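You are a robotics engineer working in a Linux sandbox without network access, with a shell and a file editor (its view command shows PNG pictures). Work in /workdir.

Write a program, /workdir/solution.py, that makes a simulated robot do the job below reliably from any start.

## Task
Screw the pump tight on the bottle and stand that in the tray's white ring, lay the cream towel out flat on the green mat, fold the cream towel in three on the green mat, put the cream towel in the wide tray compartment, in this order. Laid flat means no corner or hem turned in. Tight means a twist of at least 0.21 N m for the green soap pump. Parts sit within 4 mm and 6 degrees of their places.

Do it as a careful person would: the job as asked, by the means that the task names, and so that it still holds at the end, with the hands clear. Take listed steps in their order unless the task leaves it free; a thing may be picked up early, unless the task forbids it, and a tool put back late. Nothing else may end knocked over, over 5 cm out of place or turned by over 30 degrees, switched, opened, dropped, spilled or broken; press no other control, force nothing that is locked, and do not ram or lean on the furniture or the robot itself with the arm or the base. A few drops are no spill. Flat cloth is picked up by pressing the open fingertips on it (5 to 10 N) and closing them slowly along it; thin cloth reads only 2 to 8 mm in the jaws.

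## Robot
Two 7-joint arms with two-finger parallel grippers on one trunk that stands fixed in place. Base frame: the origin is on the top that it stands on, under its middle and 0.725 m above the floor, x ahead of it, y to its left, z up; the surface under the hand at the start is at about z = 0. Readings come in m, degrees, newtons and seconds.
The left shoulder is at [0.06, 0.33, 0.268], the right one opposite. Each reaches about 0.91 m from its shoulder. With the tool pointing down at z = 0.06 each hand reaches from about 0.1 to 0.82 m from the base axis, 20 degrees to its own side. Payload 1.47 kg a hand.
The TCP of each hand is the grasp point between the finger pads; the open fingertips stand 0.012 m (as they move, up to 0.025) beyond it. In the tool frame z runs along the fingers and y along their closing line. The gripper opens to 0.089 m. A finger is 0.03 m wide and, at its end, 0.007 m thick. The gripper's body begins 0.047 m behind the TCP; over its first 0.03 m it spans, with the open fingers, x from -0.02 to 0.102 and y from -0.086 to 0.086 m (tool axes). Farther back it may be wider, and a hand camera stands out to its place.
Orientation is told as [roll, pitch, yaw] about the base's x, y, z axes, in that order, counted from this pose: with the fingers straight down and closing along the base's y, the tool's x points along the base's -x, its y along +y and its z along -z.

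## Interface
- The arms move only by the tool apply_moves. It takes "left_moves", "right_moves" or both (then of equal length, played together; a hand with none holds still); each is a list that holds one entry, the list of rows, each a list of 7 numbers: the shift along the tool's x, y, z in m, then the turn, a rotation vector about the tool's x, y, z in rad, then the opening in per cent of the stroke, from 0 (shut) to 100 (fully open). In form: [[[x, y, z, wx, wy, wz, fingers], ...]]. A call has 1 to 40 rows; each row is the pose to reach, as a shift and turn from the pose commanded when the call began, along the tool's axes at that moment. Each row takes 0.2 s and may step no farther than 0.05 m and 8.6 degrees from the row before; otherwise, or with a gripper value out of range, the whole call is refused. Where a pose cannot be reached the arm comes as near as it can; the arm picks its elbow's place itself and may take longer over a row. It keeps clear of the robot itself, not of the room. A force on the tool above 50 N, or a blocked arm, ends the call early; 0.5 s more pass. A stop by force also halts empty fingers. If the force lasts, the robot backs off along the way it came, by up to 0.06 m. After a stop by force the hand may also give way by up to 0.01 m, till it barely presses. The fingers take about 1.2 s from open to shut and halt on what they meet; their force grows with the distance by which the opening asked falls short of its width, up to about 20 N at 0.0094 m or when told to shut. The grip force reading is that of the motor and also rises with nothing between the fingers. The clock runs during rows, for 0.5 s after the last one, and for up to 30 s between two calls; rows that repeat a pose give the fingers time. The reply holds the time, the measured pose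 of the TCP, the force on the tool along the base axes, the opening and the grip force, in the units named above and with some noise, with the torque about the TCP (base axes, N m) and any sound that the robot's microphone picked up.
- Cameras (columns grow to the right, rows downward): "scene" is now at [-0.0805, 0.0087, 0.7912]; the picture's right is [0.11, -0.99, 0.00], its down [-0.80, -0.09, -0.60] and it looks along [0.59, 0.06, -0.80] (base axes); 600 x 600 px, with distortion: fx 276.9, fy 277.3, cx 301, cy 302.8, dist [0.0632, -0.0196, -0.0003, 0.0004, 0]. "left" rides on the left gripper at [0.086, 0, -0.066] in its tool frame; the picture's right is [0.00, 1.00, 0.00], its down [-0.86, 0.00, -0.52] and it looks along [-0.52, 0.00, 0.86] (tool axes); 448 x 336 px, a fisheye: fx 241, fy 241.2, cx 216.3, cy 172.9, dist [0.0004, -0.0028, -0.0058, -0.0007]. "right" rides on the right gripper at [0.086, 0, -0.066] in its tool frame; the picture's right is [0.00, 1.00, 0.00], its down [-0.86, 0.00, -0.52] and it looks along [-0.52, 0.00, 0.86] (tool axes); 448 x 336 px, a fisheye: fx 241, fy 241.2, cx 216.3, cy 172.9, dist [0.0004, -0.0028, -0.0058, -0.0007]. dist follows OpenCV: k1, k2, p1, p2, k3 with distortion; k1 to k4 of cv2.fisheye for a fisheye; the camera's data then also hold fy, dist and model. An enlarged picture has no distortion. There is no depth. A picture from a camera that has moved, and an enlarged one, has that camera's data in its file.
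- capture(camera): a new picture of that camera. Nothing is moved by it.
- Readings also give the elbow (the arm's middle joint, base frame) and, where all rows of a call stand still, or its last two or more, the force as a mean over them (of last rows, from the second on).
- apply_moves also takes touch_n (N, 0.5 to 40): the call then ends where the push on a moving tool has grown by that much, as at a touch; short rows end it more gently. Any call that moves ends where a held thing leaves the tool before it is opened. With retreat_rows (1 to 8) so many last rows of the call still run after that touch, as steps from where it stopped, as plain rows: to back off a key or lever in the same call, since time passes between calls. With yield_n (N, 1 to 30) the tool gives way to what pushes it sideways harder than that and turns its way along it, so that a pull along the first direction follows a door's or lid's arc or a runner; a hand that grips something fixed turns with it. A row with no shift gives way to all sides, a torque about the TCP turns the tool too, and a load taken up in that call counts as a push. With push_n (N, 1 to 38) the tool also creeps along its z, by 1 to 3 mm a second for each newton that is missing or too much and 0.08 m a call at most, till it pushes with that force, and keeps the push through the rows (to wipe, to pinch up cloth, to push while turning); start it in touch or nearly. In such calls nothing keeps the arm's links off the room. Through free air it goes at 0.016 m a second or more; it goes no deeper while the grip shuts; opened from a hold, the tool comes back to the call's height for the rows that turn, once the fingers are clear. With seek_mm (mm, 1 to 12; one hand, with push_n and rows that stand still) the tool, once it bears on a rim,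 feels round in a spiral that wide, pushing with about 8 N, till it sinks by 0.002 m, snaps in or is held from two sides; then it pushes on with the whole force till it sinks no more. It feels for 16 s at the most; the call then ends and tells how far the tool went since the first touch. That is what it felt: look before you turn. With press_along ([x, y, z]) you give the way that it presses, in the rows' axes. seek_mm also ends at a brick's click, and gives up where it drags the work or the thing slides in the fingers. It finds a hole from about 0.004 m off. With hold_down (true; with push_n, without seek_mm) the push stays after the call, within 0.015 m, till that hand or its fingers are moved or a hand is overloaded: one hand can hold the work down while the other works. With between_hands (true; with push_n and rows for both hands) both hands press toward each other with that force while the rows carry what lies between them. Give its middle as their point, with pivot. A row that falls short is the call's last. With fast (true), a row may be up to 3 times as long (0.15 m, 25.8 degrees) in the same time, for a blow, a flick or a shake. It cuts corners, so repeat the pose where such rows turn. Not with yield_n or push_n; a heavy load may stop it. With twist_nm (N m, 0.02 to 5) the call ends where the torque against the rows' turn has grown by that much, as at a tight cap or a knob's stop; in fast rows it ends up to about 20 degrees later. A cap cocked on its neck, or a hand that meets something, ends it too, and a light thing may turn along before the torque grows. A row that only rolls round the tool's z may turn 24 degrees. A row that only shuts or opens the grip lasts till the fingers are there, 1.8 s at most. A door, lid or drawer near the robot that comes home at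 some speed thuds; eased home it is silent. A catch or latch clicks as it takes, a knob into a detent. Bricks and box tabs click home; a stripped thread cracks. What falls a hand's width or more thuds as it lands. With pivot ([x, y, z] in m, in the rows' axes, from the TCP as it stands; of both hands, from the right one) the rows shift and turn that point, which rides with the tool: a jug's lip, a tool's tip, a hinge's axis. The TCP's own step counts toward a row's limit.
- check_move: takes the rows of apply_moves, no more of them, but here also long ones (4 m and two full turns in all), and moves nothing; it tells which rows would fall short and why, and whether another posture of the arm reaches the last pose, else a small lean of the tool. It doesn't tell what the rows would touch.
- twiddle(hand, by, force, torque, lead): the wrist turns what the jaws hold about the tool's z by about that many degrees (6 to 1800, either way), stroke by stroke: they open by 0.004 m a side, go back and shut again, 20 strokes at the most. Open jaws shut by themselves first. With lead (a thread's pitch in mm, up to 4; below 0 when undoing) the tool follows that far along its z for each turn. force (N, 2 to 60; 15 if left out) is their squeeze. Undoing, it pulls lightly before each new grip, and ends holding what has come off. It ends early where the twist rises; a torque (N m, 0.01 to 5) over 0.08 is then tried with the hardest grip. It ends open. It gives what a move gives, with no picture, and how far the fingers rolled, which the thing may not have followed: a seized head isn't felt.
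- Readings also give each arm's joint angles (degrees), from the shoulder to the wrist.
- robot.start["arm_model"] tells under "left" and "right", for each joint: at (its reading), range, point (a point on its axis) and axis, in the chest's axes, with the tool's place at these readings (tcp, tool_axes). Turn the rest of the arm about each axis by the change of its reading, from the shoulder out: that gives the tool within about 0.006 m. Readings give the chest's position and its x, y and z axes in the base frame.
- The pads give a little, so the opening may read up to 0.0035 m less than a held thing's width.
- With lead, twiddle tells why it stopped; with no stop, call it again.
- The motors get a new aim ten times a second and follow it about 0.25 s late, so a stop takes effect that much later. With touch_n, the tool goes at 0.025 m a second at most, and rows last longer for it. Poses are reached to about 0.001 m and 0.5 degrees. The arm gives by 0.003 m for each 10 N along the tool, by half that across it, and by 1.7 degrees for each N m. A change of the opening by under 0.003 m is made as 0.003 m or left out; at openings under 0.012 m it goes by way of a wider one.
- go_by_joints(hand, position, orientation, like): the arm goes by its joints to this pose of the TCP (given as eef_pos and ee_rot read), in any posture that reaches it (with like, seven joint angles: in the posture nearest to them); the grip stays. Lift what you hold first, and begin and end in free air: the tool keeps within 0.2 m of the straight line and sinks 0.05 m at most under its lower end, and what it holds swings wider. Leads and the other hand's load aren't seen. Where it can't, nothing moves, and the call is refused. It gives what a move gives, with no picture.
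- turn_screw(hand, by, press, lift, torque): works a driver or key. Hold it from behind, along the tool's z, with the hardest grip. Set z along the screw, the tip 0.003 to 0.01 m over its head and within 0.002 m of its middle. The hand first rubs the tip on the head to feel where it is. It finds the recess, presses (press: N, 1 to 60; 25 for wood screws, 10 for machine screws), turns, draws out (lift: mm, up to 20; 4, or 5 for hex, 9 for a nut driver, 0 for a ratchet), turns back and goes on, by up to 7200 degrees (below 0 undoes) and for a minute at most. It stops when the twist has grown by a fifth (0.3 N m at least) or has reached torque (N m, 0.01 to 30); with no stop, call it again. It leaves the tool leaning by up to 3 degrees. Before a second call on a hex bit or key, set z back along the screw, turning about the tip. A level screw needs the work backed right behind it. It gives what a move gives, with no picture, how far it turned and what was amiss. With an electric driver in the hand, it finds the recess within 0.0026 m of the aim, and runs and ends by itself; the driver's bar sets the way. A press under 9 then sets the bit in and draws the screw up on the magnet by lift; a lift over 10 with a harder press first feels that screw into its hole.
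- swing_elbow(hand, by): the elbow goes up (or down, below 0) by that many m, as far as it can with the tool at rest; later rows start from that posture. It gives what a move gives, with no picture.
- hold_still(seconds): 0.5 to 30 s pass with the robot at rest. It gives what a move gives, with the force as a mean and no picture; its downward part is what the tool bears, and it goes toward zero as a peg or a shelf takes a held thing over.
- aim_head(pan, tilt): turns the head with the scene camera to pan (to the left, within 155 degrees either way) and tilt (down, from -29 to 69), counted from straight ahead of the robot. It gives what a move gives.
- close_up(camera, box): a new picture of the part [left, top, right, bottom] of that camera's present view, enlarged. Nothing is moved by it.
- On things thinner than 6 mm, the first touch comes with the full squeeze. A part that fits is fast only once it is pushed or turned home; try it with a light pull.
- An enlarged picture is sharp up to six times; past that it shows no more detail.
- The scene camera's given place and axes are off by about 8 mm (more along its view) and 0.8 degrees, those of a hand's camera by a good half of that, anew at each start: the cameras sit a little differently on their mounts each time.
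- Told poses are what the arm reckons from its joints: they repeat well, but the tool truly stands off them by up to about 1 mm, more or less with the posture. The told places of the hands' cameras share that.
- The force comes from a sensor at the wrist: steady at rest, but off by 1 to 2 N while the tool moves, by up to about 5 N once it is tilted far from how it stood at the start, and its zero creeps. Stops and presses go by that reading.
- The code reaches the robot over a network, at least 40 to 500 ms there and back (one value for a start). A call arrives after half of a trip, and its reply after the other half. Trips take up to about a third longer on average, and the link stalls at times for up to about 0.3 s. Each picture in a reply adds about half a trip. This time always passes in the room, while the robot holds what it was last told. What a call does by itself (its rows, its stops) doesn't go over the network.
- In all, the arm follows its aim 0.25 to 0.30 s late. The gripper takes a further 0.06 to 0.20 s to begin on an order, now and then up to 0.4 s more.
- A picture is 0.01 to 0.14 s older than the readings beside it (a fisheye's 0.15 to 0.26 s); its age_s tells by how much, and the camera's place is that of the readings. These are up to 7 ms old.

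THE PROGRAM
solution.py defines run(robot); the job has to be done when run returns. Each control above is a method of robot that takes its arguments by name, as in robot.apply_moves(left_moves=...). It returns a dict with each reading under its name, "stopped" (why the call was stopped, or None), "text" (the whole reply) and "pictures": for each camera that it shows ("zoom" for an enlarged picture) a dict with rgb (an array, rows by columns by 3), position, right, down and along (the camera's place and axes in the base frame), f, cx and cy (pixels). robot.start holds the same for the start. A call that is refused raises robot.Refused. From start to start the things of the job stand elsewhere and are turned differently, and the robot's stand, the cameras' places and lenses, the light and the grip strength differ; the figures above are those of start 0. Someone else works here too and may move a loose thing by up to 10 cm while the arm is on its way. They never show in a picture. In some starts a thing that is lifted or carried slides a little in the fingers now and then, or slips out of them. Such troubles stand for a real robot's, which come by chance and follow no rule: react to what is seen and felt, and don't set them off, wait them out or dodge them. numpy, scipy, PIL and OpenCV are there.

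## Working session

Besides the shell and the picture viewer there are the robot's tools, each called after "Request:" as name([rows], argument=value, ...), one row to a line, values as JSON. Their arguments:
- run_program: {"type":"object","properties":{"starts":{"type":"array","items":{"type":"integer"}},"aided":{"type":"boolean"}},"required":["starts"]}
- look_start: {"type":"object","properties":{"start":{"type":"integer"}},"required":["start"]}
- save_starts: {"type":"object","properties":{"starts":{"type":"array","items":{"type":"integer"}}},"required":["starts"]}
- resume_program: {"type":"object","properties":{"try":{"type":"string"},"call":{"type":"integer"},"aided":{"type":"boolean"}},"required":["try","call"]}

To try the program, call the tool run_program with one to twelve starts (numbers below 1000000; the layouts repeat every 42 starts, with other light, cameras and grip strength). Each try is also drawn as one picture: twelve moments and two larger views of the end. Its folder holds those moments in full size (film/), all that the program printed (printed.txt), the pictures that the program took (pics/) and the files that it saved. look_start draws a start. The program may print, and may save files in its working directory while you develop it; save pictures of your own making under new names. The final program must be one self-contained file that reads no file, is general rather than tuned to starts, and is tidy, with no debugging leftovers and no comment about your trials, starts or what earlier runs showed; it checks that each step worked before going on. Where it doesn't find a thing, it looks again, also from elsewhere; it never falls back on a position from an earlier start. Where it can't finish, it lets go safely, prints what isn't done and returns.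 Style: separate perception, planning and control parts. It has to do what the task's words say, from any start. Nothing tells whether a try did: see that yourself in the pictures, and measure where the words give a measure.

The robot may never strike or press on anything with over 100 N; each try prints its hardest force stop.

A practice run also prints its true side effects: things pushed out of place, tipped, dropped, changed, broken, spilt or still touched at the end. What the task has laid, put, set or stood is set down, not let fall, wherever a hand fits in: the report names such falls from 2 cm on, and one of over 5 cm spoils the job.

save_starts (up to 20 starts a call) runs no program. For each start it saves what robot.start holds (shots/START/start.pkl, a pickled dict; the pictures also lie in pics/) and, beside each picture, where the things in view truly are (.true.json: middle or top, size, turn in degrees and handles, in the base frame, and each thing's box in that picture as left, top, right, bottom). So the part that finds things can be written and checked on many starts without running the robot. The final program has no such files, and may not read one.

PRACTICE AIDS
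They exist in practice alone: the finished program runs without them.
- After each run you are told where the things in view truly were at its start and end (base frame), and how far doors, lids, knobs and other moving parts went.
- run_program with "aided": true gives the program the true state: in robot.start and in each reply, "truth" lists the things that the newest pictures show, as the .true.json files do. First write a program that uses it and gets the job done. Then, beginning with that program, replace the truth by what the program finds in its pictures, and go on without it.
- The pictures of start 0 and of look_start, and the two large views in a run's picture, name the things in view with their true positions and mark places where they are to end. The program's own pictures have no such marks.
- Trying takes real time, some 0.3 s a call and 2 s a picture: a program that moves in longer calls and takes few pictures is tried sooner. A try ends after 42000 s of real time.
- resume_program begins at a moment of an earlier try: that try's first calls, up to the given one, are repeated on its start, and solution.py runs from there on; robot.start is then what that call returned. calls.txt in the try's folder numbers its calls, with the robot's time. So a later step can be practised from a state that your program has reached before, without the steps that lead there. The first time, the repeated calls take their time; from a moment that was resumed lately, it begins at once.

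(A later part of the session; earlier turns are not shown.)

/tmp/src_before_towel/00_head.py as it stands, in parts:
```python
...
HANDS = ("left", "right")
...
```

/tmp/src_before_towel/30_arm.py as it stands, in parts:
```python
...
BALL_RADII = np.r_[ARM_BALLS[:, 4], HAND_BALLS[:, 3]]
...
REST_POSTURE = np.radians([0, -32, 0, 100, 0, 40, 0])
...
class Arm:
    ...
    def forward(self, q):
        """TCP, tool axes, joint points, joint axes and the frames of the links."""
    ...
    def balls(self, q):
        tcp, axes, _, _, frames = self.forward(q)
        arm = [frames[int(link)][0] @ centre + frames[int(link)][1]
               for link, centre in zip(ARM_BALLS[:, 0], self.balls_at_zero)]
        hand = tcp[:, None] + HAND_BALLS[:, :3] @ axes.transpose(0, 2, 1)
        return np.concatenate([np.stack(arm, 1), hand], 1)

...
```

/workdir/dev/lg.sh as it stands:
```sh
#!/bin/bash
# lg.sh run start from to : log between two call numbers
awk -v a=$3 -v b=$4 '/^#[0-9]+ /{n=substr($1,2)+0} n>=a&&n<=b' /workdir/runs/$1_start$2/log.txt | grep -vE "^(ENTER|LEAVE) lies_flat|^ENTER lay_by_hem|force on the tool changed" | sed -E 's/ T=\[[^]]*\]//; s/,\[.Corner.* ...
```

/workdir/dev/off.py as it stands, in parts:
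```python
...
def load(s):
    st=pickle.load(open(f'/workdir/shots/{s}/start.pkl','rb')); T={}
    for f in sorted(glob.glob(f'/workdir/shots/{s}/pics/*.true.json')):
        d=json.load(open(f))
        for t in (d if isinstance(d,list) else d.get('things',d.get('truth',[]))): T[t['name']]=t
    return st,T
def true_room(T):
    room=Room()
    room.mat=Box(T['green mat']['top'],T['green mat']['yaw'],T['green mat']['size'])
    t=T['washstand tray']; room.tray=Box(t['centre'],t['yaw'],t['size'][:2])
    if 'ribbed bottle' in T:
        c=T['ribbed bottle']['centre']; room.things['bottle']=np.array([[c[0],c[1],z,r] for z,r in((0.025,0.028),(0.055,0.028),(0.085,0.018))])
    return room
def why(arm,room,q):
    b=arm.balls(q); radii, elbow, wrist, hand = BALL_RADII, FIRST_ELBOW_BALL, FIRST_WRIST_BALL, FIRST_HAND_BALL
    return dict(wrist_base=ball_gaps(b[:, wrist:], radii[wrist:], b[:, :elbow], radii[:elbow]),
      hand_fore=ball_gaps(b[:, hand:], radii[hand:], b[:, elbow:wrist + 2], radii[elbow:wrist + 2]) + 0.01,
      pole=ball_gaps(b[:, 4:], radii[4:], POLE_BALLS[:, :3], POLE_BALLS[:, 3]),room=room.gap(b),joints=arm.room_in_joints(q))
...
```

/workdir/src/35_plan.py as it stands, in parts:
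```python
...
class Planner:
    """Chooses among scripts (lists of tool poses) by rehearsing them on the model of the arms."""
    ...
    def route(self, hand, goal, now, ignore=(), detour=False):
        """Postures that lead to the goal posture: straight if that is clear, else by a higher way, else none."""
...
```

View /tmp/l1.png

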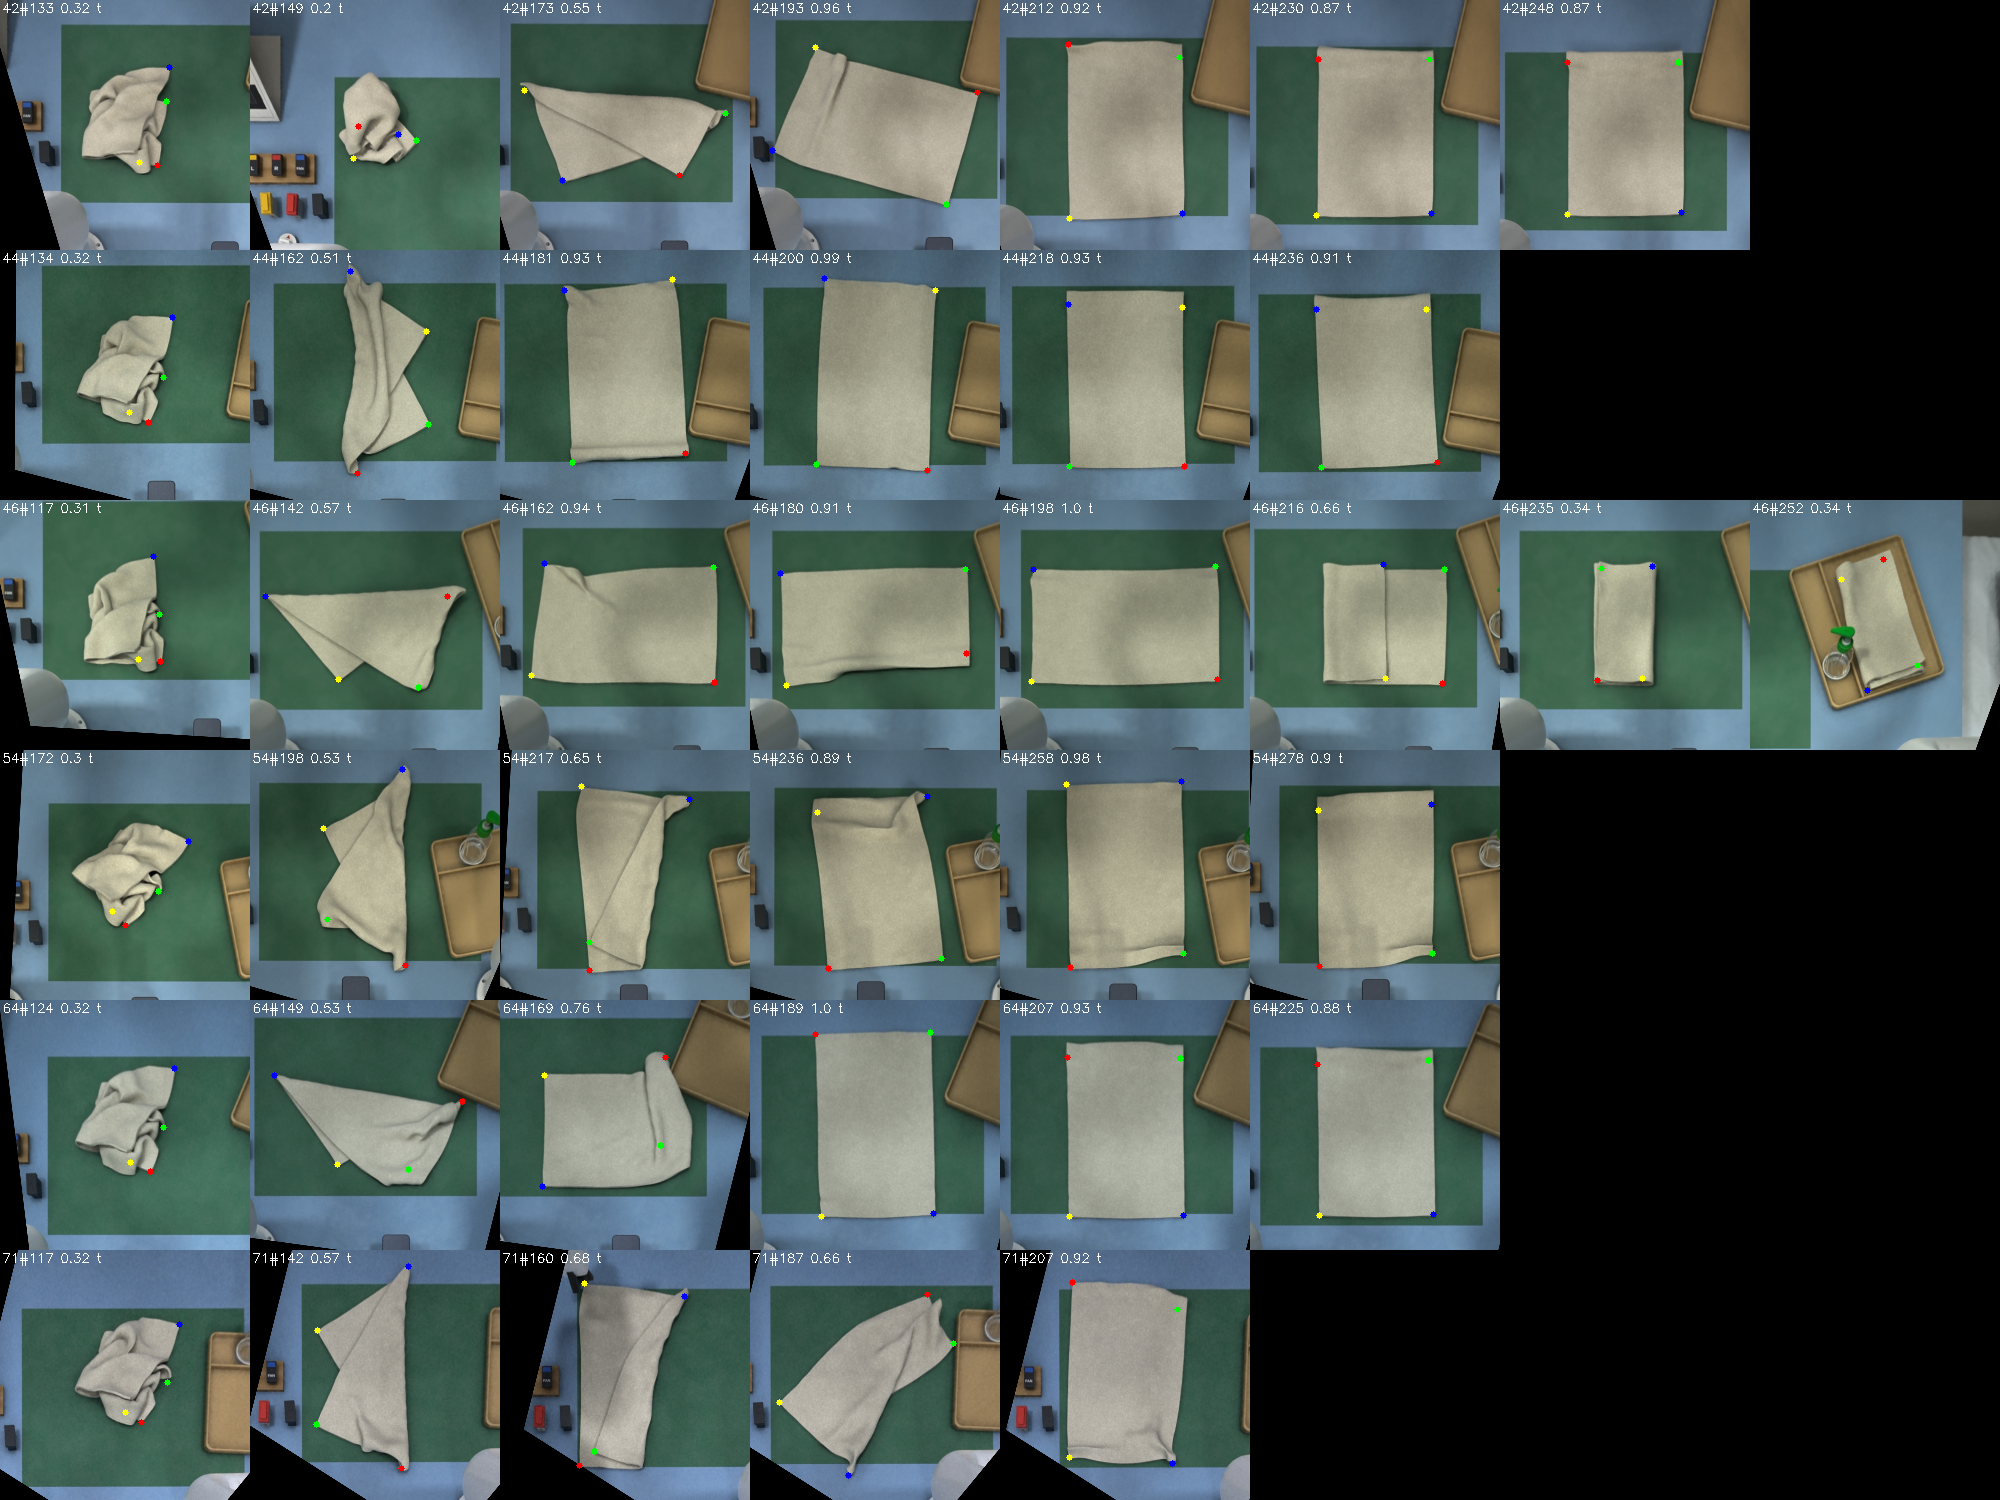

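View /tmp/l2.png

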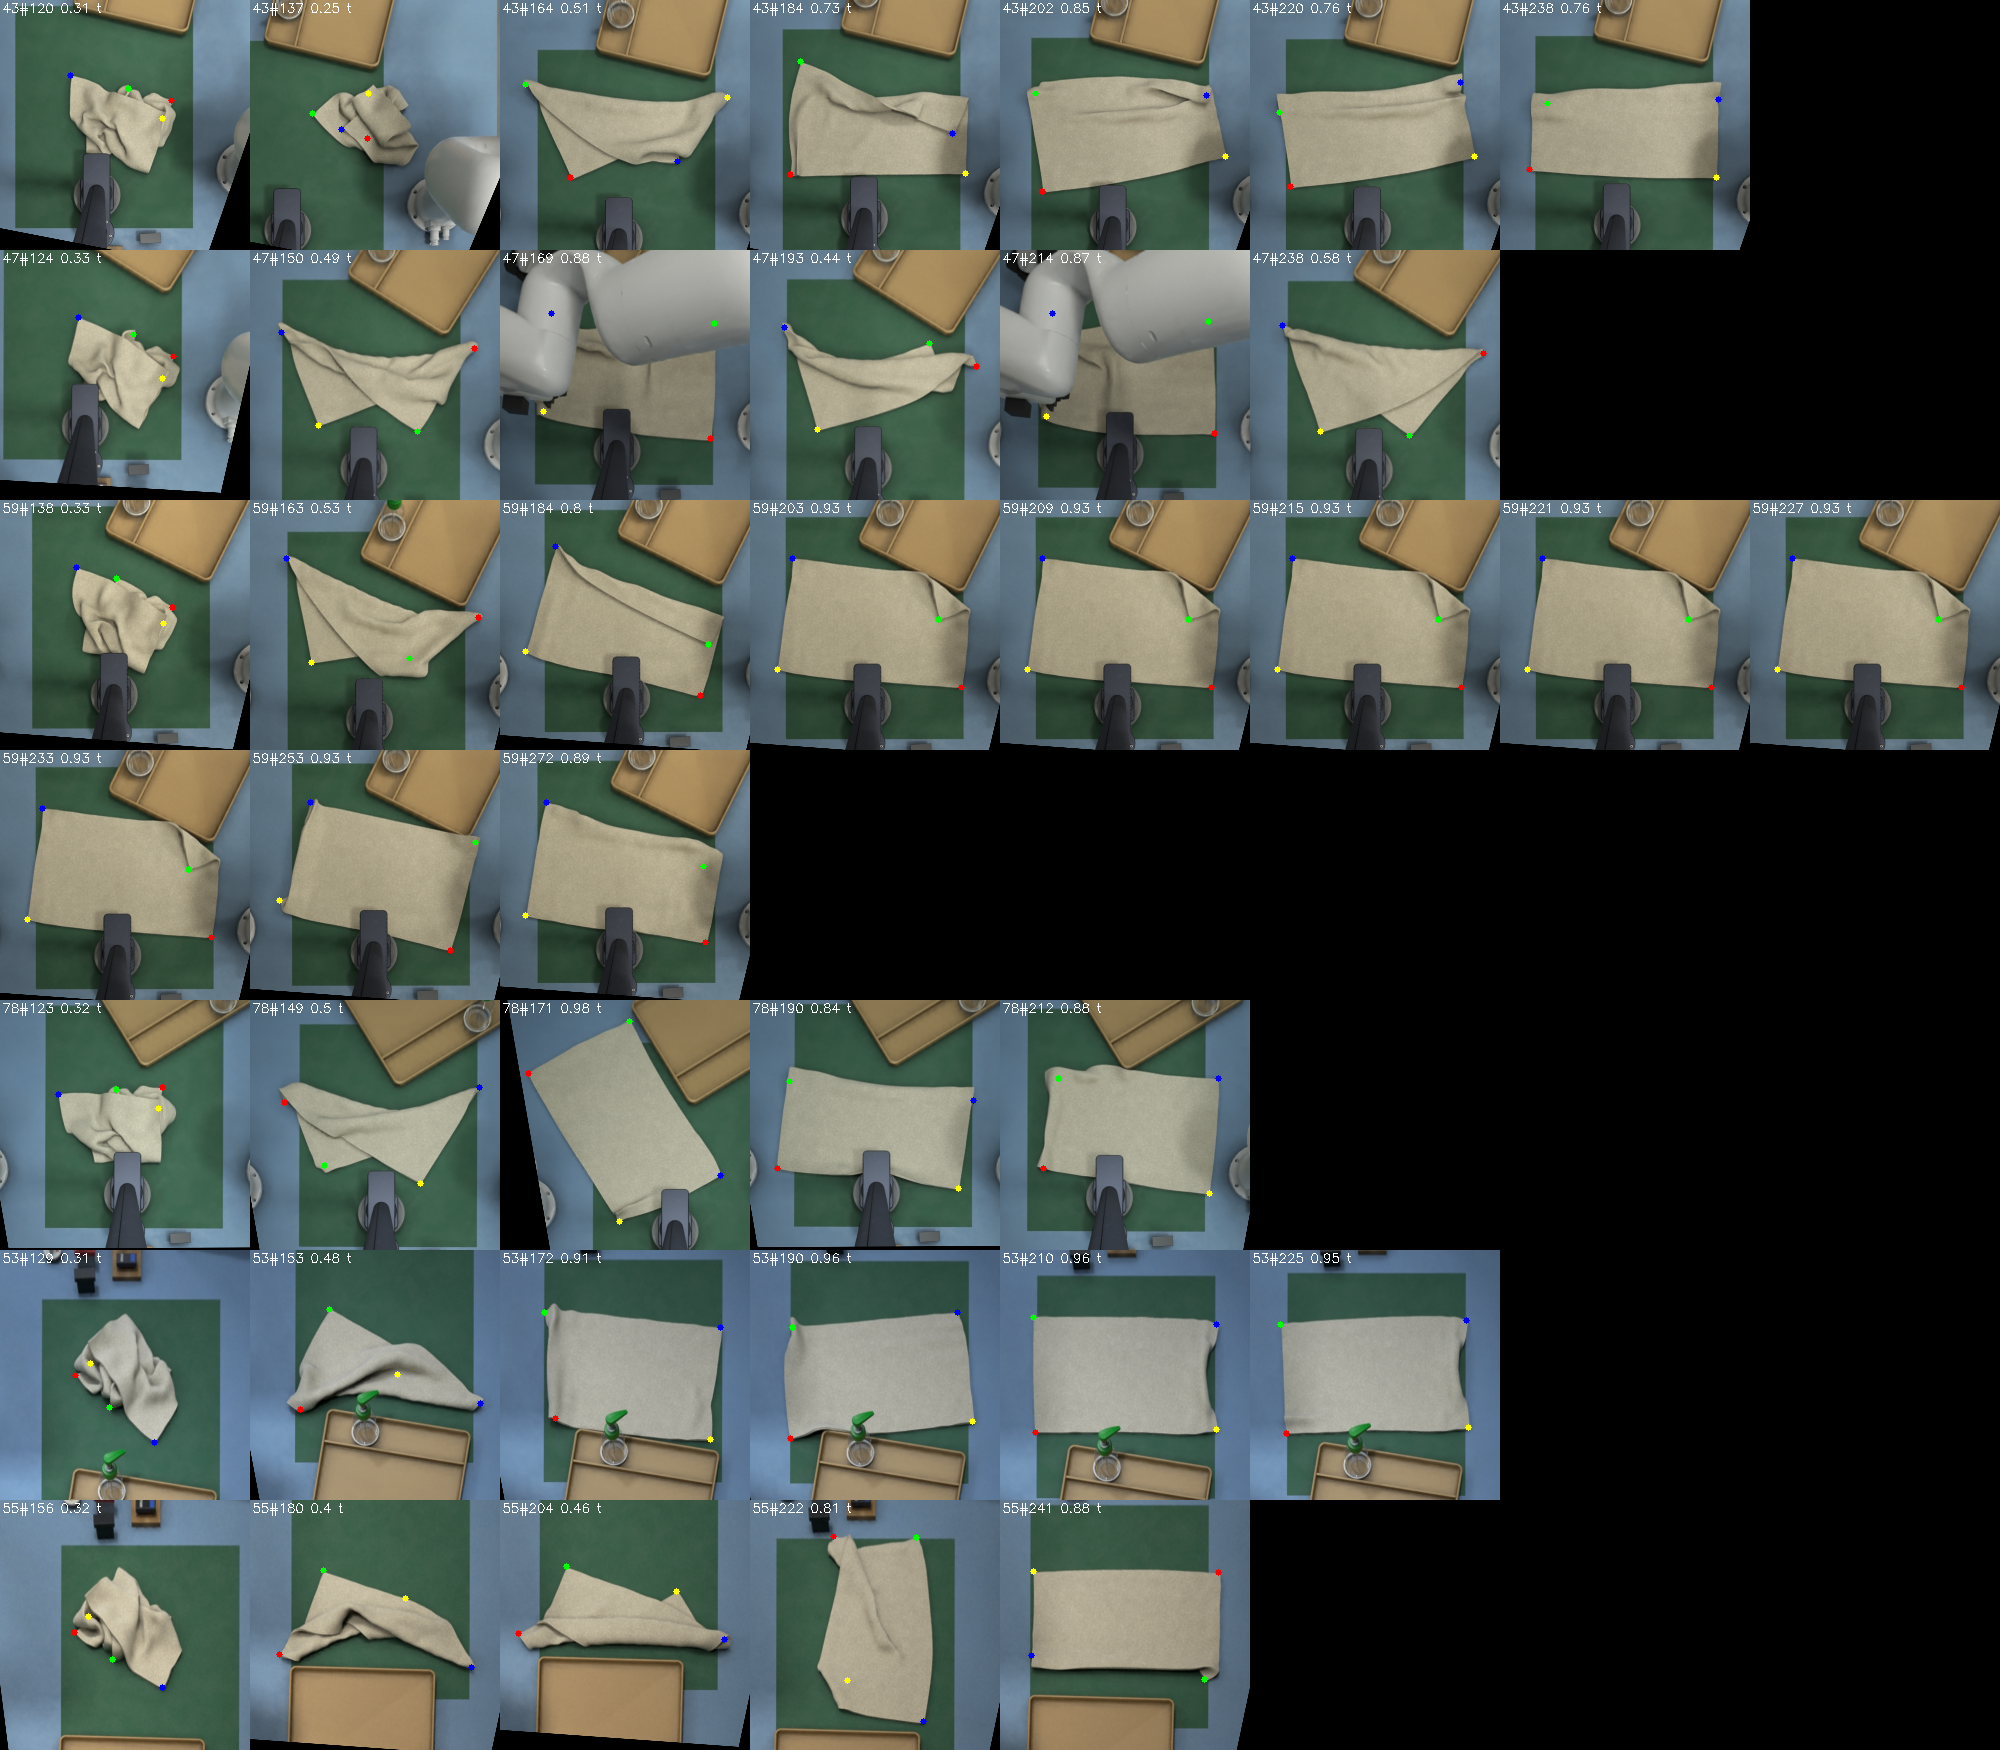

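```bash
cd /workdir && grep -n -E "REFUSED|meet|out of reach|CHECK False" runs/022_start*/log.txt | cut -c1-330 | head -60
```

```text
runs/022_start47/log.txt:288:#167 go_by_joints REFUSED it found no way there; nothing moved
runs/022_start47/log.txt:289:#168 go_by_joints REFUSED it found no way there; nothing moved
runs/022_start47/log.txt:378:#210 go_by_joints REFUSED it found no way there; nothing moved
runs/022_start47/log.txt:379:#211 go_by_joints REFUSED it found no way there; nothing moved
runs/022_start47/log.txt:380:#212 go_by_joints REFUSED it found no way there; nothing moved
runs/022_start47/log.txt:381:#213 go_by_joints REFUSED it found no way there; nothing moved
runs/022_start47/log.txt:442:#243 check_move left hand would fall short: row 7 (row 7: the arm would meet the other arm; short by 0.014 m and 0.0 degrees; no clear posture reaches the last pose from here; it does with the tool turned by [-2.0, -15.0, 0.0] degrees about the base axes)
runs/022_start47/log.txt:443:CHECK False {'left': [-3.0, 0.0, 3.0, -0.0, -0.0, 0.0, -0.0], 'right': [-1.0, -0.0, 0.0, 0.0, 1.0, 0.0, -0.0]}
runs/022_start47/log.txt:464:      >> ['left hand out of reach, approached as far as the arm can: row 33 (row 33: the arm would meet the other arm; short by 0.006 m and 0.0 degrees)']
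runs/022_start47/log.txt:465:RAISE lay_by_hem Mishap('the towel was lost or a pose was out of reach')
runs/022_start47/log.txt:471:      >> ['left hand out of reach, approached as far as the arm can: row 1 (row 1: the arm would meet the other arm; short by 0.015 m and 0.0 degrees)']
runs/022_start59/log.txt:368:#205 go_by_joints REFUSED it found no way there; nothing moved
runs/022_start59/log.txt:370:#207 go_by_joints REFUSED it found no way there; nothing moved
runs/022_start59/log.txt:384:#211 go_by_joints REFUSED it found no way there; nothing moved
runs/022_start59/log.txt:386:#213 go_by_joints REFUSED it found no way there; nothing moved
runs/022_start59/log.txt:400:#217 go_by_joints REFUSED it found no way there; nothing moved
runs/022_start59/log.txt:402:#219 go_by_joints REFUSED it found no way there; nothing moved
runs/022_start59/log.txt:416:#223 go_by_joints REFUSED it found no way there; nothing moved
runs/022_start59/log.txt:418:#225 go_by_joints REFUSED it found no way there; nothing moved
runs/022_start59/log.txt:432:#229 go_by_joints REFUSED it found no way there; nothing moved
runs/022_start59/log.txt:434:#231 go_by_joints REFUSED it found no way there; nothing moved
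runs/022_start78/log.txt:366:      >> ['left hand out of reach, approached as far as the arm can: row 28 (row 28: the arm would meet the other arm; short by 0.02 m and 3.0 degrees)']
runs/022_start78/log.txt:367:RAISE lay_by_hem Mishap('the towel was lost or a pose was out of reach')
runs/022_start78/log.txt:371:      >> ['left hand out of reach, approached as far as the arm can: row 1 (row 1: the arm would meet the other arm; short by 0.012 m and 0.0 degrees)']
runs/022_start78/log.txt:376:      >> ['right hand out of reach, approached as far as the arm can: row 1 (row 1: the arm would meet the other arm; short by 0.017 m and 3.0 degrees)']
```

```bash
cd /workdir && dev/lg.sh 022 47 150 170 330; head -5 runs/022_start47/calls.txt | cut -c1-300; ls runs/022_start47 | grep -v -E "^[cp][0-9]"
```

```text
#150 close_up {'camera': 'scene', 'box': [191, 216, 411, 436]}
   towel [[0.273, -0.248, 0.009], [0.087, -0.121, 0.005], [0.309, 0.185, 0.04], [0.101, 0.101, 0.003]] 0.49 0.043
   towel [[0.273, -0.248, 0.009], [0.087, -0.121, 0.005], [0.309, 0.185, 0.04], [0.101, 0.101, 0.003]] 0.49 0.043
LOOK 150 Outline(area=0.51 Box([ 0.1964 -0.021 ],85.0,[0.3683 0.151 ]) short=0.0981 folds=0 hems [(s, 2.2), (s, 3.1)]
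TAKE {'left': ([0.311, 0.169], -137, 0, 0, 0.071), 'right': ([0.127, 0.083], -70, 270, 0, 0.04)} merit 6.8 end {'left': ([0.314, 0.136, 0.034], [-16.0, -16.0, -161.0]), 'right': ([0.087, 0.161, 0.034], [-0.0, -0.0, 174.0])}
#151 go_by  t=291.8 l [0.3102,0.1692,0.1198] r=[-0.1,0.1,-136.6] F=[0.2,0.2,0.4] g=0.0445/0.0
#152 go_by  t=294.5 r [0.3612,-0.3297,0.3993] r=[0.1,0.0,180.0] F=[0.4,-0.1,0.5] g=0.0441/0.1
#153 go_by  t=297.8 r [0.127,0.0827,0.1206] r=[0.1,0.0,-159.8] F=[0.0,0.1,0.2] g=0.0441/0.1
#154 close_up {'camera': 'scene', 'box': [191, 216, 411, 436]}
   towel [[0.273, -0.248, 0.009], [0.087, -0.121, 0.005], [0.309, 0.185, 0.04], [0.101, 0.101, 0.003]] 0.49 0.043
#155 check_move every row is in reach
CHECK True {'left': [-0.0, -0.0, -0.0, -0.0, -0.0, 0.0, 0.0], 'right': [-11.0, 0.0, 11.0, -0.0, 0.0, 0.0, -0.0]}
#156 apply  t=299.3 l [0.3108,0.1688,0.0542] r=[-0.2,0.0,-136.6] F=[-0.2,0.1,0.3] g=0.0714/0.0
#156 apply  t=299.3 r [0.1273,0.0829,0.0545] r=[0.1,0.0,-159.9] F=[0.1,-0.2,0.3] g=0.0402/0.0
#157 apply {'touch_n': 3} t=302.1 l [0.3119,0.169,0.0189] r=[0.2,-0.3,-136.6] F=[0.2,0.1,1.1] g=0.0714/0.3
#158 apply {'touch_n': 3} t=304.4 r [0.1275,0.0834,0.0285] r=[0.0,0.0,-159.9] F=[0.4,0.5,1.8] g=0.0402/0.3
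#159 apply {'push_n': 8} t=310.5 l [0.3121,0.1688,0.0243] r=[0.1,0.0,-136.4] F=[-0.2,0.4,1.9] g=0.0425/0.1
      >> ['stopped in row 2 (left hand): the held thing left the tool; the commanded pose is now the measured one']
#160 apply {'push_n': 8} t=312.7 r [0.128,0.0838,0.028] r=[-0.2,0.2,-160.1] F=[1.3,-1.2,8.0] g=0.0051/14.0
#161 apply  t=314.1 l [0.3117,0.1687,0.0321] r=[0.1,0.0,-136.4] F=[-0.1,0.3,0.3] g=0.0039/21.3
#161 apply  t=314.1 r [0.1269,0.0821,0.0331] r=[-0.2,0.2,-160.0] F=[0.4,0.0,0.2] g=0.0043/21.8
LAY Box([ 0.1828 -0.0148],353.8,[0.257 0.418]) 20>-6 span 0.229 onward 84
#162 apply  t=320.3 l [0.2541,-0.2654,0.4404] r=[25.0,0.5,-163.0] F=[-0.3,0.5,0.1] g=0.0039/21.8
#162 apply  t=320.3 r [0.0603,-0.2426,0.441] r=[0.2,-0.2,173.9] F=[0.8,0.4,-0.3] g=0.0043/22.6
ENTER stretch (0.241)
#163 apply {'touch_n': 3} t=321.7 l [0.2606,-0.2663,0.44] r=[24.9,0.4,-163.0] F=[-2.0,0.9,-0.1] g=0.0039/21.9
#163 apply {'touch_n': 3} t=321.7 r [0.0532,-0.2418,0.441] r=[0.2,-0.1,173.9] F=[2.1,-0.3,0.0] g=0.0043/21.7
LEAVE stretch 0.2088
#164 apply  t=329.4 l [0.3029,0.1367,0.0336] r=[-15.5,-16.2,-160.7] F=[0.1,0.1,0.0] g=0.0039/21.6
#164 apply  t=329.4 r [0.0967,0.1594,0.0339] r=[0.2,-0.2,173.9] F=[0.4,-0.4,0.7] g=0.0043/21.5
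#165 apply  t=330.8 l [0.303,0.1366,0.0336] r=[-15.5,-16.2,-160.7] F=[0.1,0.1,0.2] g=0.0441/0.1
#165 apply  t=330.8 r [0.0967,0.1594,0.0337] r=[0.2,-0.2,173.9] F=[0.4,0.1,-0.1] g=0.0445/0.1
#166 apply  t=333.0 l [0.3036,0.1367,0.1134] r=[-15.5,-16.2,-160.7] F=[0.0,0.3,0.1] g=0.0441/0.0
#166 apply  t=333.0 r [0.0961,0.1589,0.1134] r=[0.2,-0.3,173.9] F=[0.0,0.0,-0.3] g=0.0445/0.1
LEAVE lay_by_hem .
#167 go_by_joints REFUSED it found no way there; nothing moved
#168 go_by_joints REFUSED it found no way there; nothing moved
#169 close_up {'camera': 'scene', 'box': [191, 216, 411, 436]}
   towel [[0.03, -0.21, 0.003], [0.288, -0.218, 0.003], [0.311, 0.146, 0.038], [0.091, 0.165, 0.003]] 0.88 0.038
   towel [[0.03, -0.21, 0.003], [0.288, -0.218, 0.003], [0.311, 0.146, 0.038], [0.091, 0.165, 0.003]] 0.88 0.038
LOOK 169 Outline(area=0.52 Box([ 0.1241 -0.0315],83.9,[0.3689 0.1593]) short=0.1162 folds=0 hems []
LEAVE lay_by_hem None
ENTER lay_by_diagonal (.,Corner([ 0.0257 -0.212 ],in=42,ang=87,f=0.7))
#170 go_by  t=338.9 r [0.0505,-0.1903,0.1233] r=[0.0,-25.0,-137.9] F=[-0.2,0.3,0.4] g=0.0445/0.1
1 1.1 s go_by_joints
2 4.6 s go_by_joints
3 4.7 s capture
4 6.5 s go_by_joints
5 10.1 s go_by_joints
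calls.txt
film
film.png
log.txt
pics
printed.txt
solution.py
```

```bash
cd /workdir && dev/lg.sh 022 59 203 209 300; dev/lg.sh 022 78 190 212 300; cat > /tmp/j1.py <<'E'
exec(open('/workdir/dev/off.py').read())
def pairs(pl,q):
    b={h:pl.arms[h].balls(q[h][None])[0] for h in HANDS}
    d=np.linalg.norm(b['left'][:,None]-b['right'][None],axis=-1)-BALL_RADII[:,None]-BALL_RADII[None]
    i,j=np.unravel_index(d.argmin(),d.shape); return round(d.min(),3),i,j
for s,n in((47,169),(47,214)):
    D=pickle.load(open(f'/workdir/runs/022_start{s}/c{n}.pkl','rb')); st,_=load(s%42); pl=Planner(st,true_room(D['truth'])); q=D['joints']
    print({h:np.degrees(q[h]).round() for h in HANDS},pairs(pl,q))
    for h in HANDS:
        for det in(False,True):
            r=pl.route(h,REST_POSTURE,q,(),det); print(h,det,[np.degrees(x).round() for x in r])
            if r:
                legs=pl.legs(h,q[h],r[0]); way=np.linspace(q[h],legs[0],9)
                print('  legs',len(legs),'tcp',pl.arms[h].forward(way)[0].round(2).tolist()); print('  ',[pairs(pl,{**q,h:w}) for w in way]); print('  ',{k:v.round(3) for k,v in why(pl.arms[h],pl.room,way).items()})
E
python3 /tmp/j1.py
```

```text
#203 close_up {'camera': 'scene', 'box': [182, 206, 413, 437]}
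   towel [[0.045, -0.211, 0.006], [0.196, -0.161, 0.008], [0.334, 0.167, 0.003], [0.085, 0.201, 0.003]] 0.93 0.031
   towel [[0.045, -0.211, 0.006], [0.196, -0.161, 0.008], [0.334, 0.167, 0.003], [0.085, 0.201, 0.003]] 0.93 0.031
LOOK 203 Outline(area=0.94 Box([ 0.1845 -0.0198],84.2,[0.4083 0.2535]) short=0.0606 folds=0 hems [(s, 1.5), (L, 1.9), (L, 4.6)]
TAKE {'right': ([0.101, 0.169], -97, 270, 0, 0.04), 'left': ([0.311, 0.142], -97, 270, 0, 0.04)} merit 8.3 end {'left': ([0.336, 0.129, 0.034], [-0.0, -0.0, 165.0]), 'right': ([0.115, 0.188, 0.034], [-0.0, -0.0, 165.0])}
#204 go_by  t=408.1 r [0.3612,-0.3303,0.3988] r=[0.1,-0.2,180.0] F=[0.1,-0.4,-0.2] g=0.0449/0.1
#205 go_by_joints REFUSED it found no way there; nothing moved
#206 go_by  t=409.1 r [0.3614,-0.3302,0.3991] r=[0.1,-0.2,180.0] F=[0.7,-0.3,0.3] g=0.0449/0.0
#207 go_by_joints REFUSED it found no way there; nothing moved
RAISE lay_by_hem Mishap('the right arm finds no way')
ENTER free_hands ()
LEAVE free_hands None
#208 go_by  t=411.1 r [0.496,-0.3299,0.7409] r=[0.2,71.8,-179.9] F=[0.5,-0.1,-0.3] g=0.0449/0.1
#209 close_up {'camera': 'scene', 'box': [182, 206, 413, 437]}
   towel [[0.045, -0.211, 0.006], [0.196, -0.161, 0.008], [0.334, 0.167, 0.003], [0.085, 0.201, 0.003]] 0.93 0.031
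   towel [[0.045, -0.211, 0.006], [0.196, -0.161, 0.008], [0.334, 0.167, 0.003], [0.085, 0.201, 0.003]] 0.93 0.031
LOOK 209 Outline(area=0.94 Box([ 0.1845 -0.0198],84.2,[0.4083 0.2536]) short=0.0607 folds=0 hems [(s, 1.5), (L, 1.8), (L, 4.6)]
TAKE {'right': ([0.101, 0.169], -97, 270, 0, 0.04), 'left': ([0.311, 0.142], -97, 270, 0, 0.04)} merit 8.0 end {'left': ([0.336, 0.129, 0.034], [-0.0, -0.0, 165.0]), 'right': ([0.115, 0.188, 0.034], [-0.0, -0.0, 165.0])}
#190 close_up {'camera': 'scene', 'box': [192, 214, 421, 444]}
   towel [[0.059, 0.222, 0.003], [0.253, 0.195, 0.003], [0.212, -0.217, 0.003], [0.013, -0.185, 0.008]] 0.84 0.031
   towel [[0.059, 0.222, 0.003], [0.253, 0.195, 0.003], [0.212, -0.217, 0.003], [0.013, -0.185, 0.008]] 0.84 0.031
LOOK 190 Outline(area=0.86 Box([0.145  0.0043],83.5,[0.4128 0.2215]) short=0.0245 folds=0 hems [(L, 2.2), (s, 2.6), (s, 2.9), (L, 3.0)]
TAKE {'left': ([0.097, 0.189], -97, 270, 25, 0.04), 'right': ([0.264, 0.168], -97, 270, 25, 0.04)} merit 2.4 end {'left': ([0.074, 0.171, 0.034], [-14.0, -18.0, 176.0]), 'right': ([0.302, 0.146, 0.034], [-0.0, -0.0, 174.0])}
#191 go_by  t=470.5 l [0.1047,0.1887,0.124] r=[-0.1,-25.2,172.6] F=[0.3,-0.5,-0.2] g=0.0445/0.0
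#192 go_by  t=472.3 r [0.5492,-0.015,0.4186] r=[-23.4,21.1,173.5] F=[-0.7,0.5,0.8] g=0.0445/0.0
#193 go_by  t=474.2 r [0.2712,0.1673,0.1228] r=[0.0,-24.8,172.6] F=[-0.3,-0.9,-0.7] g=0.0445/0.0
#194 close_up {'camera': 'scene', 'box': [192, 214, 421, 444]}
   towel [[0.059, 0.222, 0.003], [0.253, 0.195, 0.003], [0.212, -0.217, 0.003], [0.013, -0.185, 0.008]] 0.84 0.031
#195 check_move every row is in reach
CHECK True {'left': [1.0, 0.0, -1.0, 0.0, -1.0, -0.0, 1.0], 'right': [0.0, 0.0, 0.0, 0.0, -0.0, -0.0, 0.0]}
#196 apply  t=477.5 l [0.1057,0.1879,0.0588] r=[-0.1,-25.1,172.6] F=[-0.3,-0.2,0.0] g=0.0398/0.1
#196 apply  t=477.5 r [0.274,0.1666,0.0602] r=[0.1,-25.0,172.7] F=[-0.5,-1.2,-0.3] g=0.0398/0.1
#197 apply {'touch_n': 3} t=480.4 l [0.1062,0.1874,0.0311] r=[-0.1,-25.0,172.7] F=[-0.1,0.4,3.5] g=0.0398/0.0
#198 apply {'touch_n': 3} t=483.3 r [0.2738,0.1665,0.0322] r=[0.1,-25.0,172.7] F=[-0.4,-0.6,1.1] g=0.0398/0.2
#199 apply {'push_n': 8} t=486.9 l [0.1071,0.1866,0.0313] r=[0.3,-24.8,172.6] F=[-0.1,0.2,7.0] g=0.0039/27.0
#200 apply {'push_n': 8} t=490.3 r [0.2748,0.167,0.032] r=[0.2,-24.9,172.6] F=[-0.9,-2.4,7.9] g=0.0074/19.2
#201 apply  t=491.5 l [0.1063,0.1876,0.0368] r=[0.2,-24.9,172.6] F=[0.1,-0.4,-0.1] g=0.0039/27.7
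#201 apply  t=491.5 r [0.2737,0.1666,0.0349] r=[0.3,-24.9,172.6] F=[-0.3,-1.2,-0.4] g=0.0074/18.3
LAY Box([ 0.1707 -0.0047],173.8,[0.257 0.418]) 173>174 span 0.229 onward 84
#202 apply  t=498.2 l [0.0593,-0.2361,0.4385] r=[49.4,4.1,176.3] F=[8.1,-0.1,-0.9] g=0.0039/28.3
#202 apply  t=498.2 r [0.2335,-0.2574,0.4392] r=[-0.5,-0.4,173.9] F=[-8.5,-0.5,0.7] g=0.0074/18.5
ENTER stretch (0.241)
#203 apply {'touch_n': 3} t=499.6 l [0.0604,-0.2375,0.4387] r=[49.3,4.0,176.3] F=[3.5,-0.4,-0.9] g=0.0039/27.6
#203 apply {'touch_n': 3} t=499.6 r [0.2334,-0.2586,0.4383] r=[-0.4,-0.8,173.8] F=[-4.0,-0.6,0.2] g=0.0074/18.9
LEAVE stretch 0.1743
#204 apply  t=506.4 l [0.0978,0.085,0.0876] r=[-6.5,-13.0,174.3] F=[6.3,1.0,-4.0] g=0.0039/28.2
#204 apply  t=506.4 r [0.2683,0.0831,0.0757] r=[0.3,-0.1,174.2] F=[-7.2,-2.1,3.8] g=0.0074/18.1
      >> ['left hand out of reach, approached as far as the arm can: row 28 (row 28: the arm would meet the other arm; short by 0.02 m and 3.0 degrees)']
RAISE lay_by_hem Mishap('the towel was lost or a pose was out of reach')
ENTER free_hands ()
#205 apply  t=507.6 l [0.0976,0.086,0.084] r=[-6.7,-13.8,174.2] F=[7.7,1.0,-8.7] g=0.0039/27.5
#205 apply  t=507.6 r [0.2681,0.0842,0.0703] r=[0.3,-0.6,174.3] F=[-7.6,-1.6,8.3] g=0.0074/18.1
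      >> ['left hand out of reach, approached as far as the arm can: row 1 (row 1: the arm would meet the other arm; short by 0.012 m and 0.0 degrees)']
#206 apply  t=511.0 l [0.0988,0.0851,0.0842] r=[-6.2,-13.5,174.2] F=[0.0,-0.2,0.2] g=0.0441/0.1
#206 apply  t=511.0 r [0.266,0.0844,0.0712] r=[0.3,-1.9,174.3] F=[-0.4,-0.8,-0.3] g=0.0445/0.1
#207 apply  t=512.2 l [0.0931,0.0872,0.1013] r=[-6.8,-15.1,174.0] F=[-3.3,0.7,-7.9] g=0.0441/0.0
#207 apply  t=512.2 r [0.2688,0.0858,0.0763] r=[0.1,-2.7,174.2] F=[2.8,-1.0,7.6] g=0.0445/0.1
      >> ['right hand out of reach, approached as far as the arm can: row 1 (row 1: the arm would meet the other arm; short by 0.017 m and 3.0 degrees)']
LEAVE free_hands None
#208 go_by  t=515.0 r [0.5392,-0.0376,0.393] r=[-19.6,29.5,172.2] F=[-0.9,0.1,0.9] g=0.0445/0.1
#209 go_by  t=517.8 r [0.4972,-0.3293,0.7402] r=[-0.4,72.0,179.6] F=[-2.2,-0.2,2.5] g=0.0445/0.2
#210 go_by  t=520.5 l [0.3733,0.0256,0.3874] r=[15.4,25.3,172.3] F=[0.0,-0.2,0.0] g=0.0441/0.1
#211 go_by  t=522.3 l [0.4954,0.3311,0.7407] r=[0.2,71.8,-179.9] F=[0.2,-0.3,0.1] g=0.0441/0.0
#212 close_up {'camera': 'scene', 'box': [192, 214, 421, 444]}
   towel [[0.069, 0.148, 0.003], [0.27, 0.115, 0.003], [0.27, -0.244, 0.004], [0.013, -0.224, 0.008]] 0.88 0.031
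   towel [[0.069, 0.148, 0.003], [0.27, 0.115, 0.003], [0.27, -0.244, 0.004], [0.013, -0.224, 0.008]] 0.88 0.031
LOOK 212 Outline(area=0.90 Box([ 0.1628 -0.0465],82.8,[0.3813 0.2532]) short=0.0280 folds=0 hems [(s, 1.7), (L, 2.6), (L, 4.3), (s, 4.7)]
LEAVE lay_by_hem None
ENTER lay_by_diagonal (.,Corner([0.0727 0.1641],in=-62,ang=85,f=0.4))
{'left': array([ 17.,  -3.,  19., 139.,   5.,  66.,  50.]), 'right': array([105.,  13., -20., 121.,   6.,  46.,  87.])} (np.float64(0.012), np.int64(4), np.int64(17))
left False [array([  0., -32.,   0., 100.,   0.,  40.,   0.])]
  legs 1 tcp [[0.3, 0.14, 0.11], [0.37, 0.13, 0.16], [0.43, 0.13, 0.22], [0.48, 0.15, 0.29], [0.52, 0.17, 0.37], [0.54, 0.21, 0.46], [0.55, 0.24, 0.56], [0.53, 0.29, 0.65], [0.5, 0.33, 0.74]]
   [(np.float64(0.012), np.int64(4), np.int64(17)), (np.float64(0.01), np.int64(4), np.int64(17)), (np.float64(0.008), np.int64(4), np.int64(17)), (np.float64(0.005), np.int64(4), np.int64(17)), (np.float64(0.003), np.int64(4), np.int64(17)), (np.float64(0.002), np.int64(4), np.int64(17)), (np.float64(-0.0), np.int64(4), np.int64(17)), (np.float64(-0.002), np.int64(4), np.int64(17)), (np.float64(-0.003), np.int64(4), np.int64(17))]
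   {'wrist_base': array([0.219, 0.238, 0.257, 0.275, 0.291, 0.299, 0.305, 0.311, 0.317]), 'hand_fore': array([0.066, 0.066, 0.066, 0.066, 0.066, 0.066, 0.066, 0.066, 0.066]), 'pole': array([0.182, 0.182, 0.183, 0.183, 0.184, 0.185, 0.186, 0.184, 0.181]), 'room': array([0.08 , 0.072, 0.099, 0.112, 0.104, 0.098, 0.092, 0.08 , 0.069]), 'joints': array([0.738, 0.823, 0.907, 0.992, 1.076, 1.16 , 1.245, 1.329, 1.414])}
left True [array([  0., -32.,   0., 118.,   0.,  94.,   0.]), array([  0., -32.,   0., 100.,   0.,  40.,   0.])]
  legs 1 tcp [[0.3, 0.14, 0.11], [0.33, 0.15, 0.15], [0.35, 0.17, 0.18], [0.37, 0.19, 0.22], [0.38, 0.22, 0.26], [0.38, 0.25, 0.29], [0.38, 0.27, 0.33], [0.38, 0.3, 0.36], [0.36, 0.33, 0.4]]
   [(np.float64(0.012), np.int64(4), np.int64(17)), (np.float64(0.01), np.int64(4), np.int64(17)), (np.float64(0.008), np.int64(4), np.int64(17)), (np.float64(0.005), np.int64(4), np.int64(17)), (np.float64(0.003), np.int64(4), np.int64(17)), (np.float64(0.002), np.int64(4), np.int64(17)), (np.float64(-0.0), np.int64(4), np.int64(17)), (np.float64(-0.002), np.int64(4), np.int64(17)), (np.float64(-0.003), np.int64(4), np.int64(17))]
   {'wrist_base': array([0.219, 0.231, 0.241, 0.248, 0.254, 0.258, 0.26 , 0.261, 0.263]), 'hand_fore': array([0.066, 0.066, 0.066, 0.066, 0.066, 0.066, 0.066, 0.066, 0.066]), 'pole': array([0.182, 0.182, 0.183, 0.183, 0.184, 0.185, 0.186, 0.184, 0.181]), 'room': array([0.08 , 0.075, 0.082, 0.072, 0.079, 0.052, 0.023, 0.038, 0.052]), 'joints': array([0.738, 0.783, 0.829, 0.874, 0.919, 0.964, 1.009, 1.054, 1.1  ])}
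right False []
right True []
{'left': array([ 16.,  -3.,  20., 139.,   5.,  66.,  37.]), 'right': array([100.,  13., -14., 121.,   5.,  46.,  89.])} (np.float64(0.011), np.int64(4), np.int64(17))
left False [array([  0., -32.,   0., 100.,   0.,  40.,   0.])]
  legs 1 tcp [[0.3, 0.14, 0.11], [0.37, 0.13, 0.16], [0.43, 0.13, 0.22], [0.48, 0.15, 0.29], [0.52, 0.17, 0.37], [0.54, 0.21, 0.46], [0.55, 0.24, 0.56], [0.53, 0.29, 0.65], [0.5, 0.33, 0.74]]
   [(np.float64(0.011), np.int64(4), np.int64(17)), (np.float64(0.009), np.int64(4), np.int64(17)), (np.float64(0.007), np.int64(4), np.int64(17)), (np.float64(0.005), np.int64(4), np.int64(17)), (np.float64(0.003), np.int64(4), np.int64(17)), (np.float64(0.002), np.int64(4), np.int64(17)), (np.float64(0.0), np.int64(4), np.int64(17)), (np.float64(-0.001), np.int64(4), np.int64(17)), (np.float64(-0.002), np.int64(4), np.int64(17))]
   {'wrist_base': array([0.217, 0.236, 0.255, 0.274, 0.291, 0.298, 0.305, 0.311, 0.317]), 'hand_fore': array([0.066, 0.066, 0.066, 0.066, 0.066, 0.066, 0.066, 0.066, 0.066]), 'pole': array([0.182, 0.183, 0.183, 0.183, 0.184, 0.185, 0.186, 0.184, 0.181]), 'room': array([0.079, 0.073, 0.098, 0.113, 0.109, 0.099, 0.092, 0.08 , 0.069]), 'joints': array([0.737, 0.821, 0.906, 0.99 , 1.075, 1.16 , 1.244, 1.329, 1.414])}
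left True [array([  0., -32.,   0., 118.,   0.,  94.,   0.]), array([  0., -32.,   0., 100.,   0.,  40.,   0.])]
  legs 1 tcp [[0.3, 0.14, 0.11], [0.33, 0.15, 0.15], [0.35, 0.17, 0.18], [0.37, 0.19, 0.22], [0.38, 0.22, 0.26], [0.38, 0.25, 0.29], [0.38, 0.27, 0.33], [0.37, 0.3, 0.36], [0.36, 0.33, 0.4]]
   [(np.float64(0.011), np.int64(4), np.int64(17)), (np.float64(0.009), np.int64(4), np.int64(17)), (np.float64(0.007), np.int64(4), np.int64(17)), (np.float64(0.005), np.int64(4), np.int64(17)), (np.float64(0.003), np.int64(4), np.int64(17)), (np.float64(0.002), np.int64(4), np.int64(17)), (np.float64(0.0), np.int64(4), np.int64(17)), (np.float64(-0.001), np.int64(4), np.int64(17)), (np.float64(-0.002), np.int64(4), np.int64(17))]
   {'wrist_base': array([0.217, 0.229, 0.241, 0.253, 0.258, 0.259, 0.26 , 0.262, 0.263]), 'hand_fore': array([0.066, 0.066, 0.066, 0.066, 0.066, 0.066, 0.066, 0.066, 0.066]), 'pole': array([0.182, 0.183, 0.183, 0.183, 0.184, 0.185, 0.186, 0.184, 0.181]), 'room': array([0.079, 0.076, 0.082, 0.072, 0.079, 0.052, 0.023, 0.037, 0.052]), 'joints': array([0.737, 0.782, 0.827, 0.873, 0.918, 0.963, 1.009, 1.054, 1.1  ])}
right False []
right True []
```

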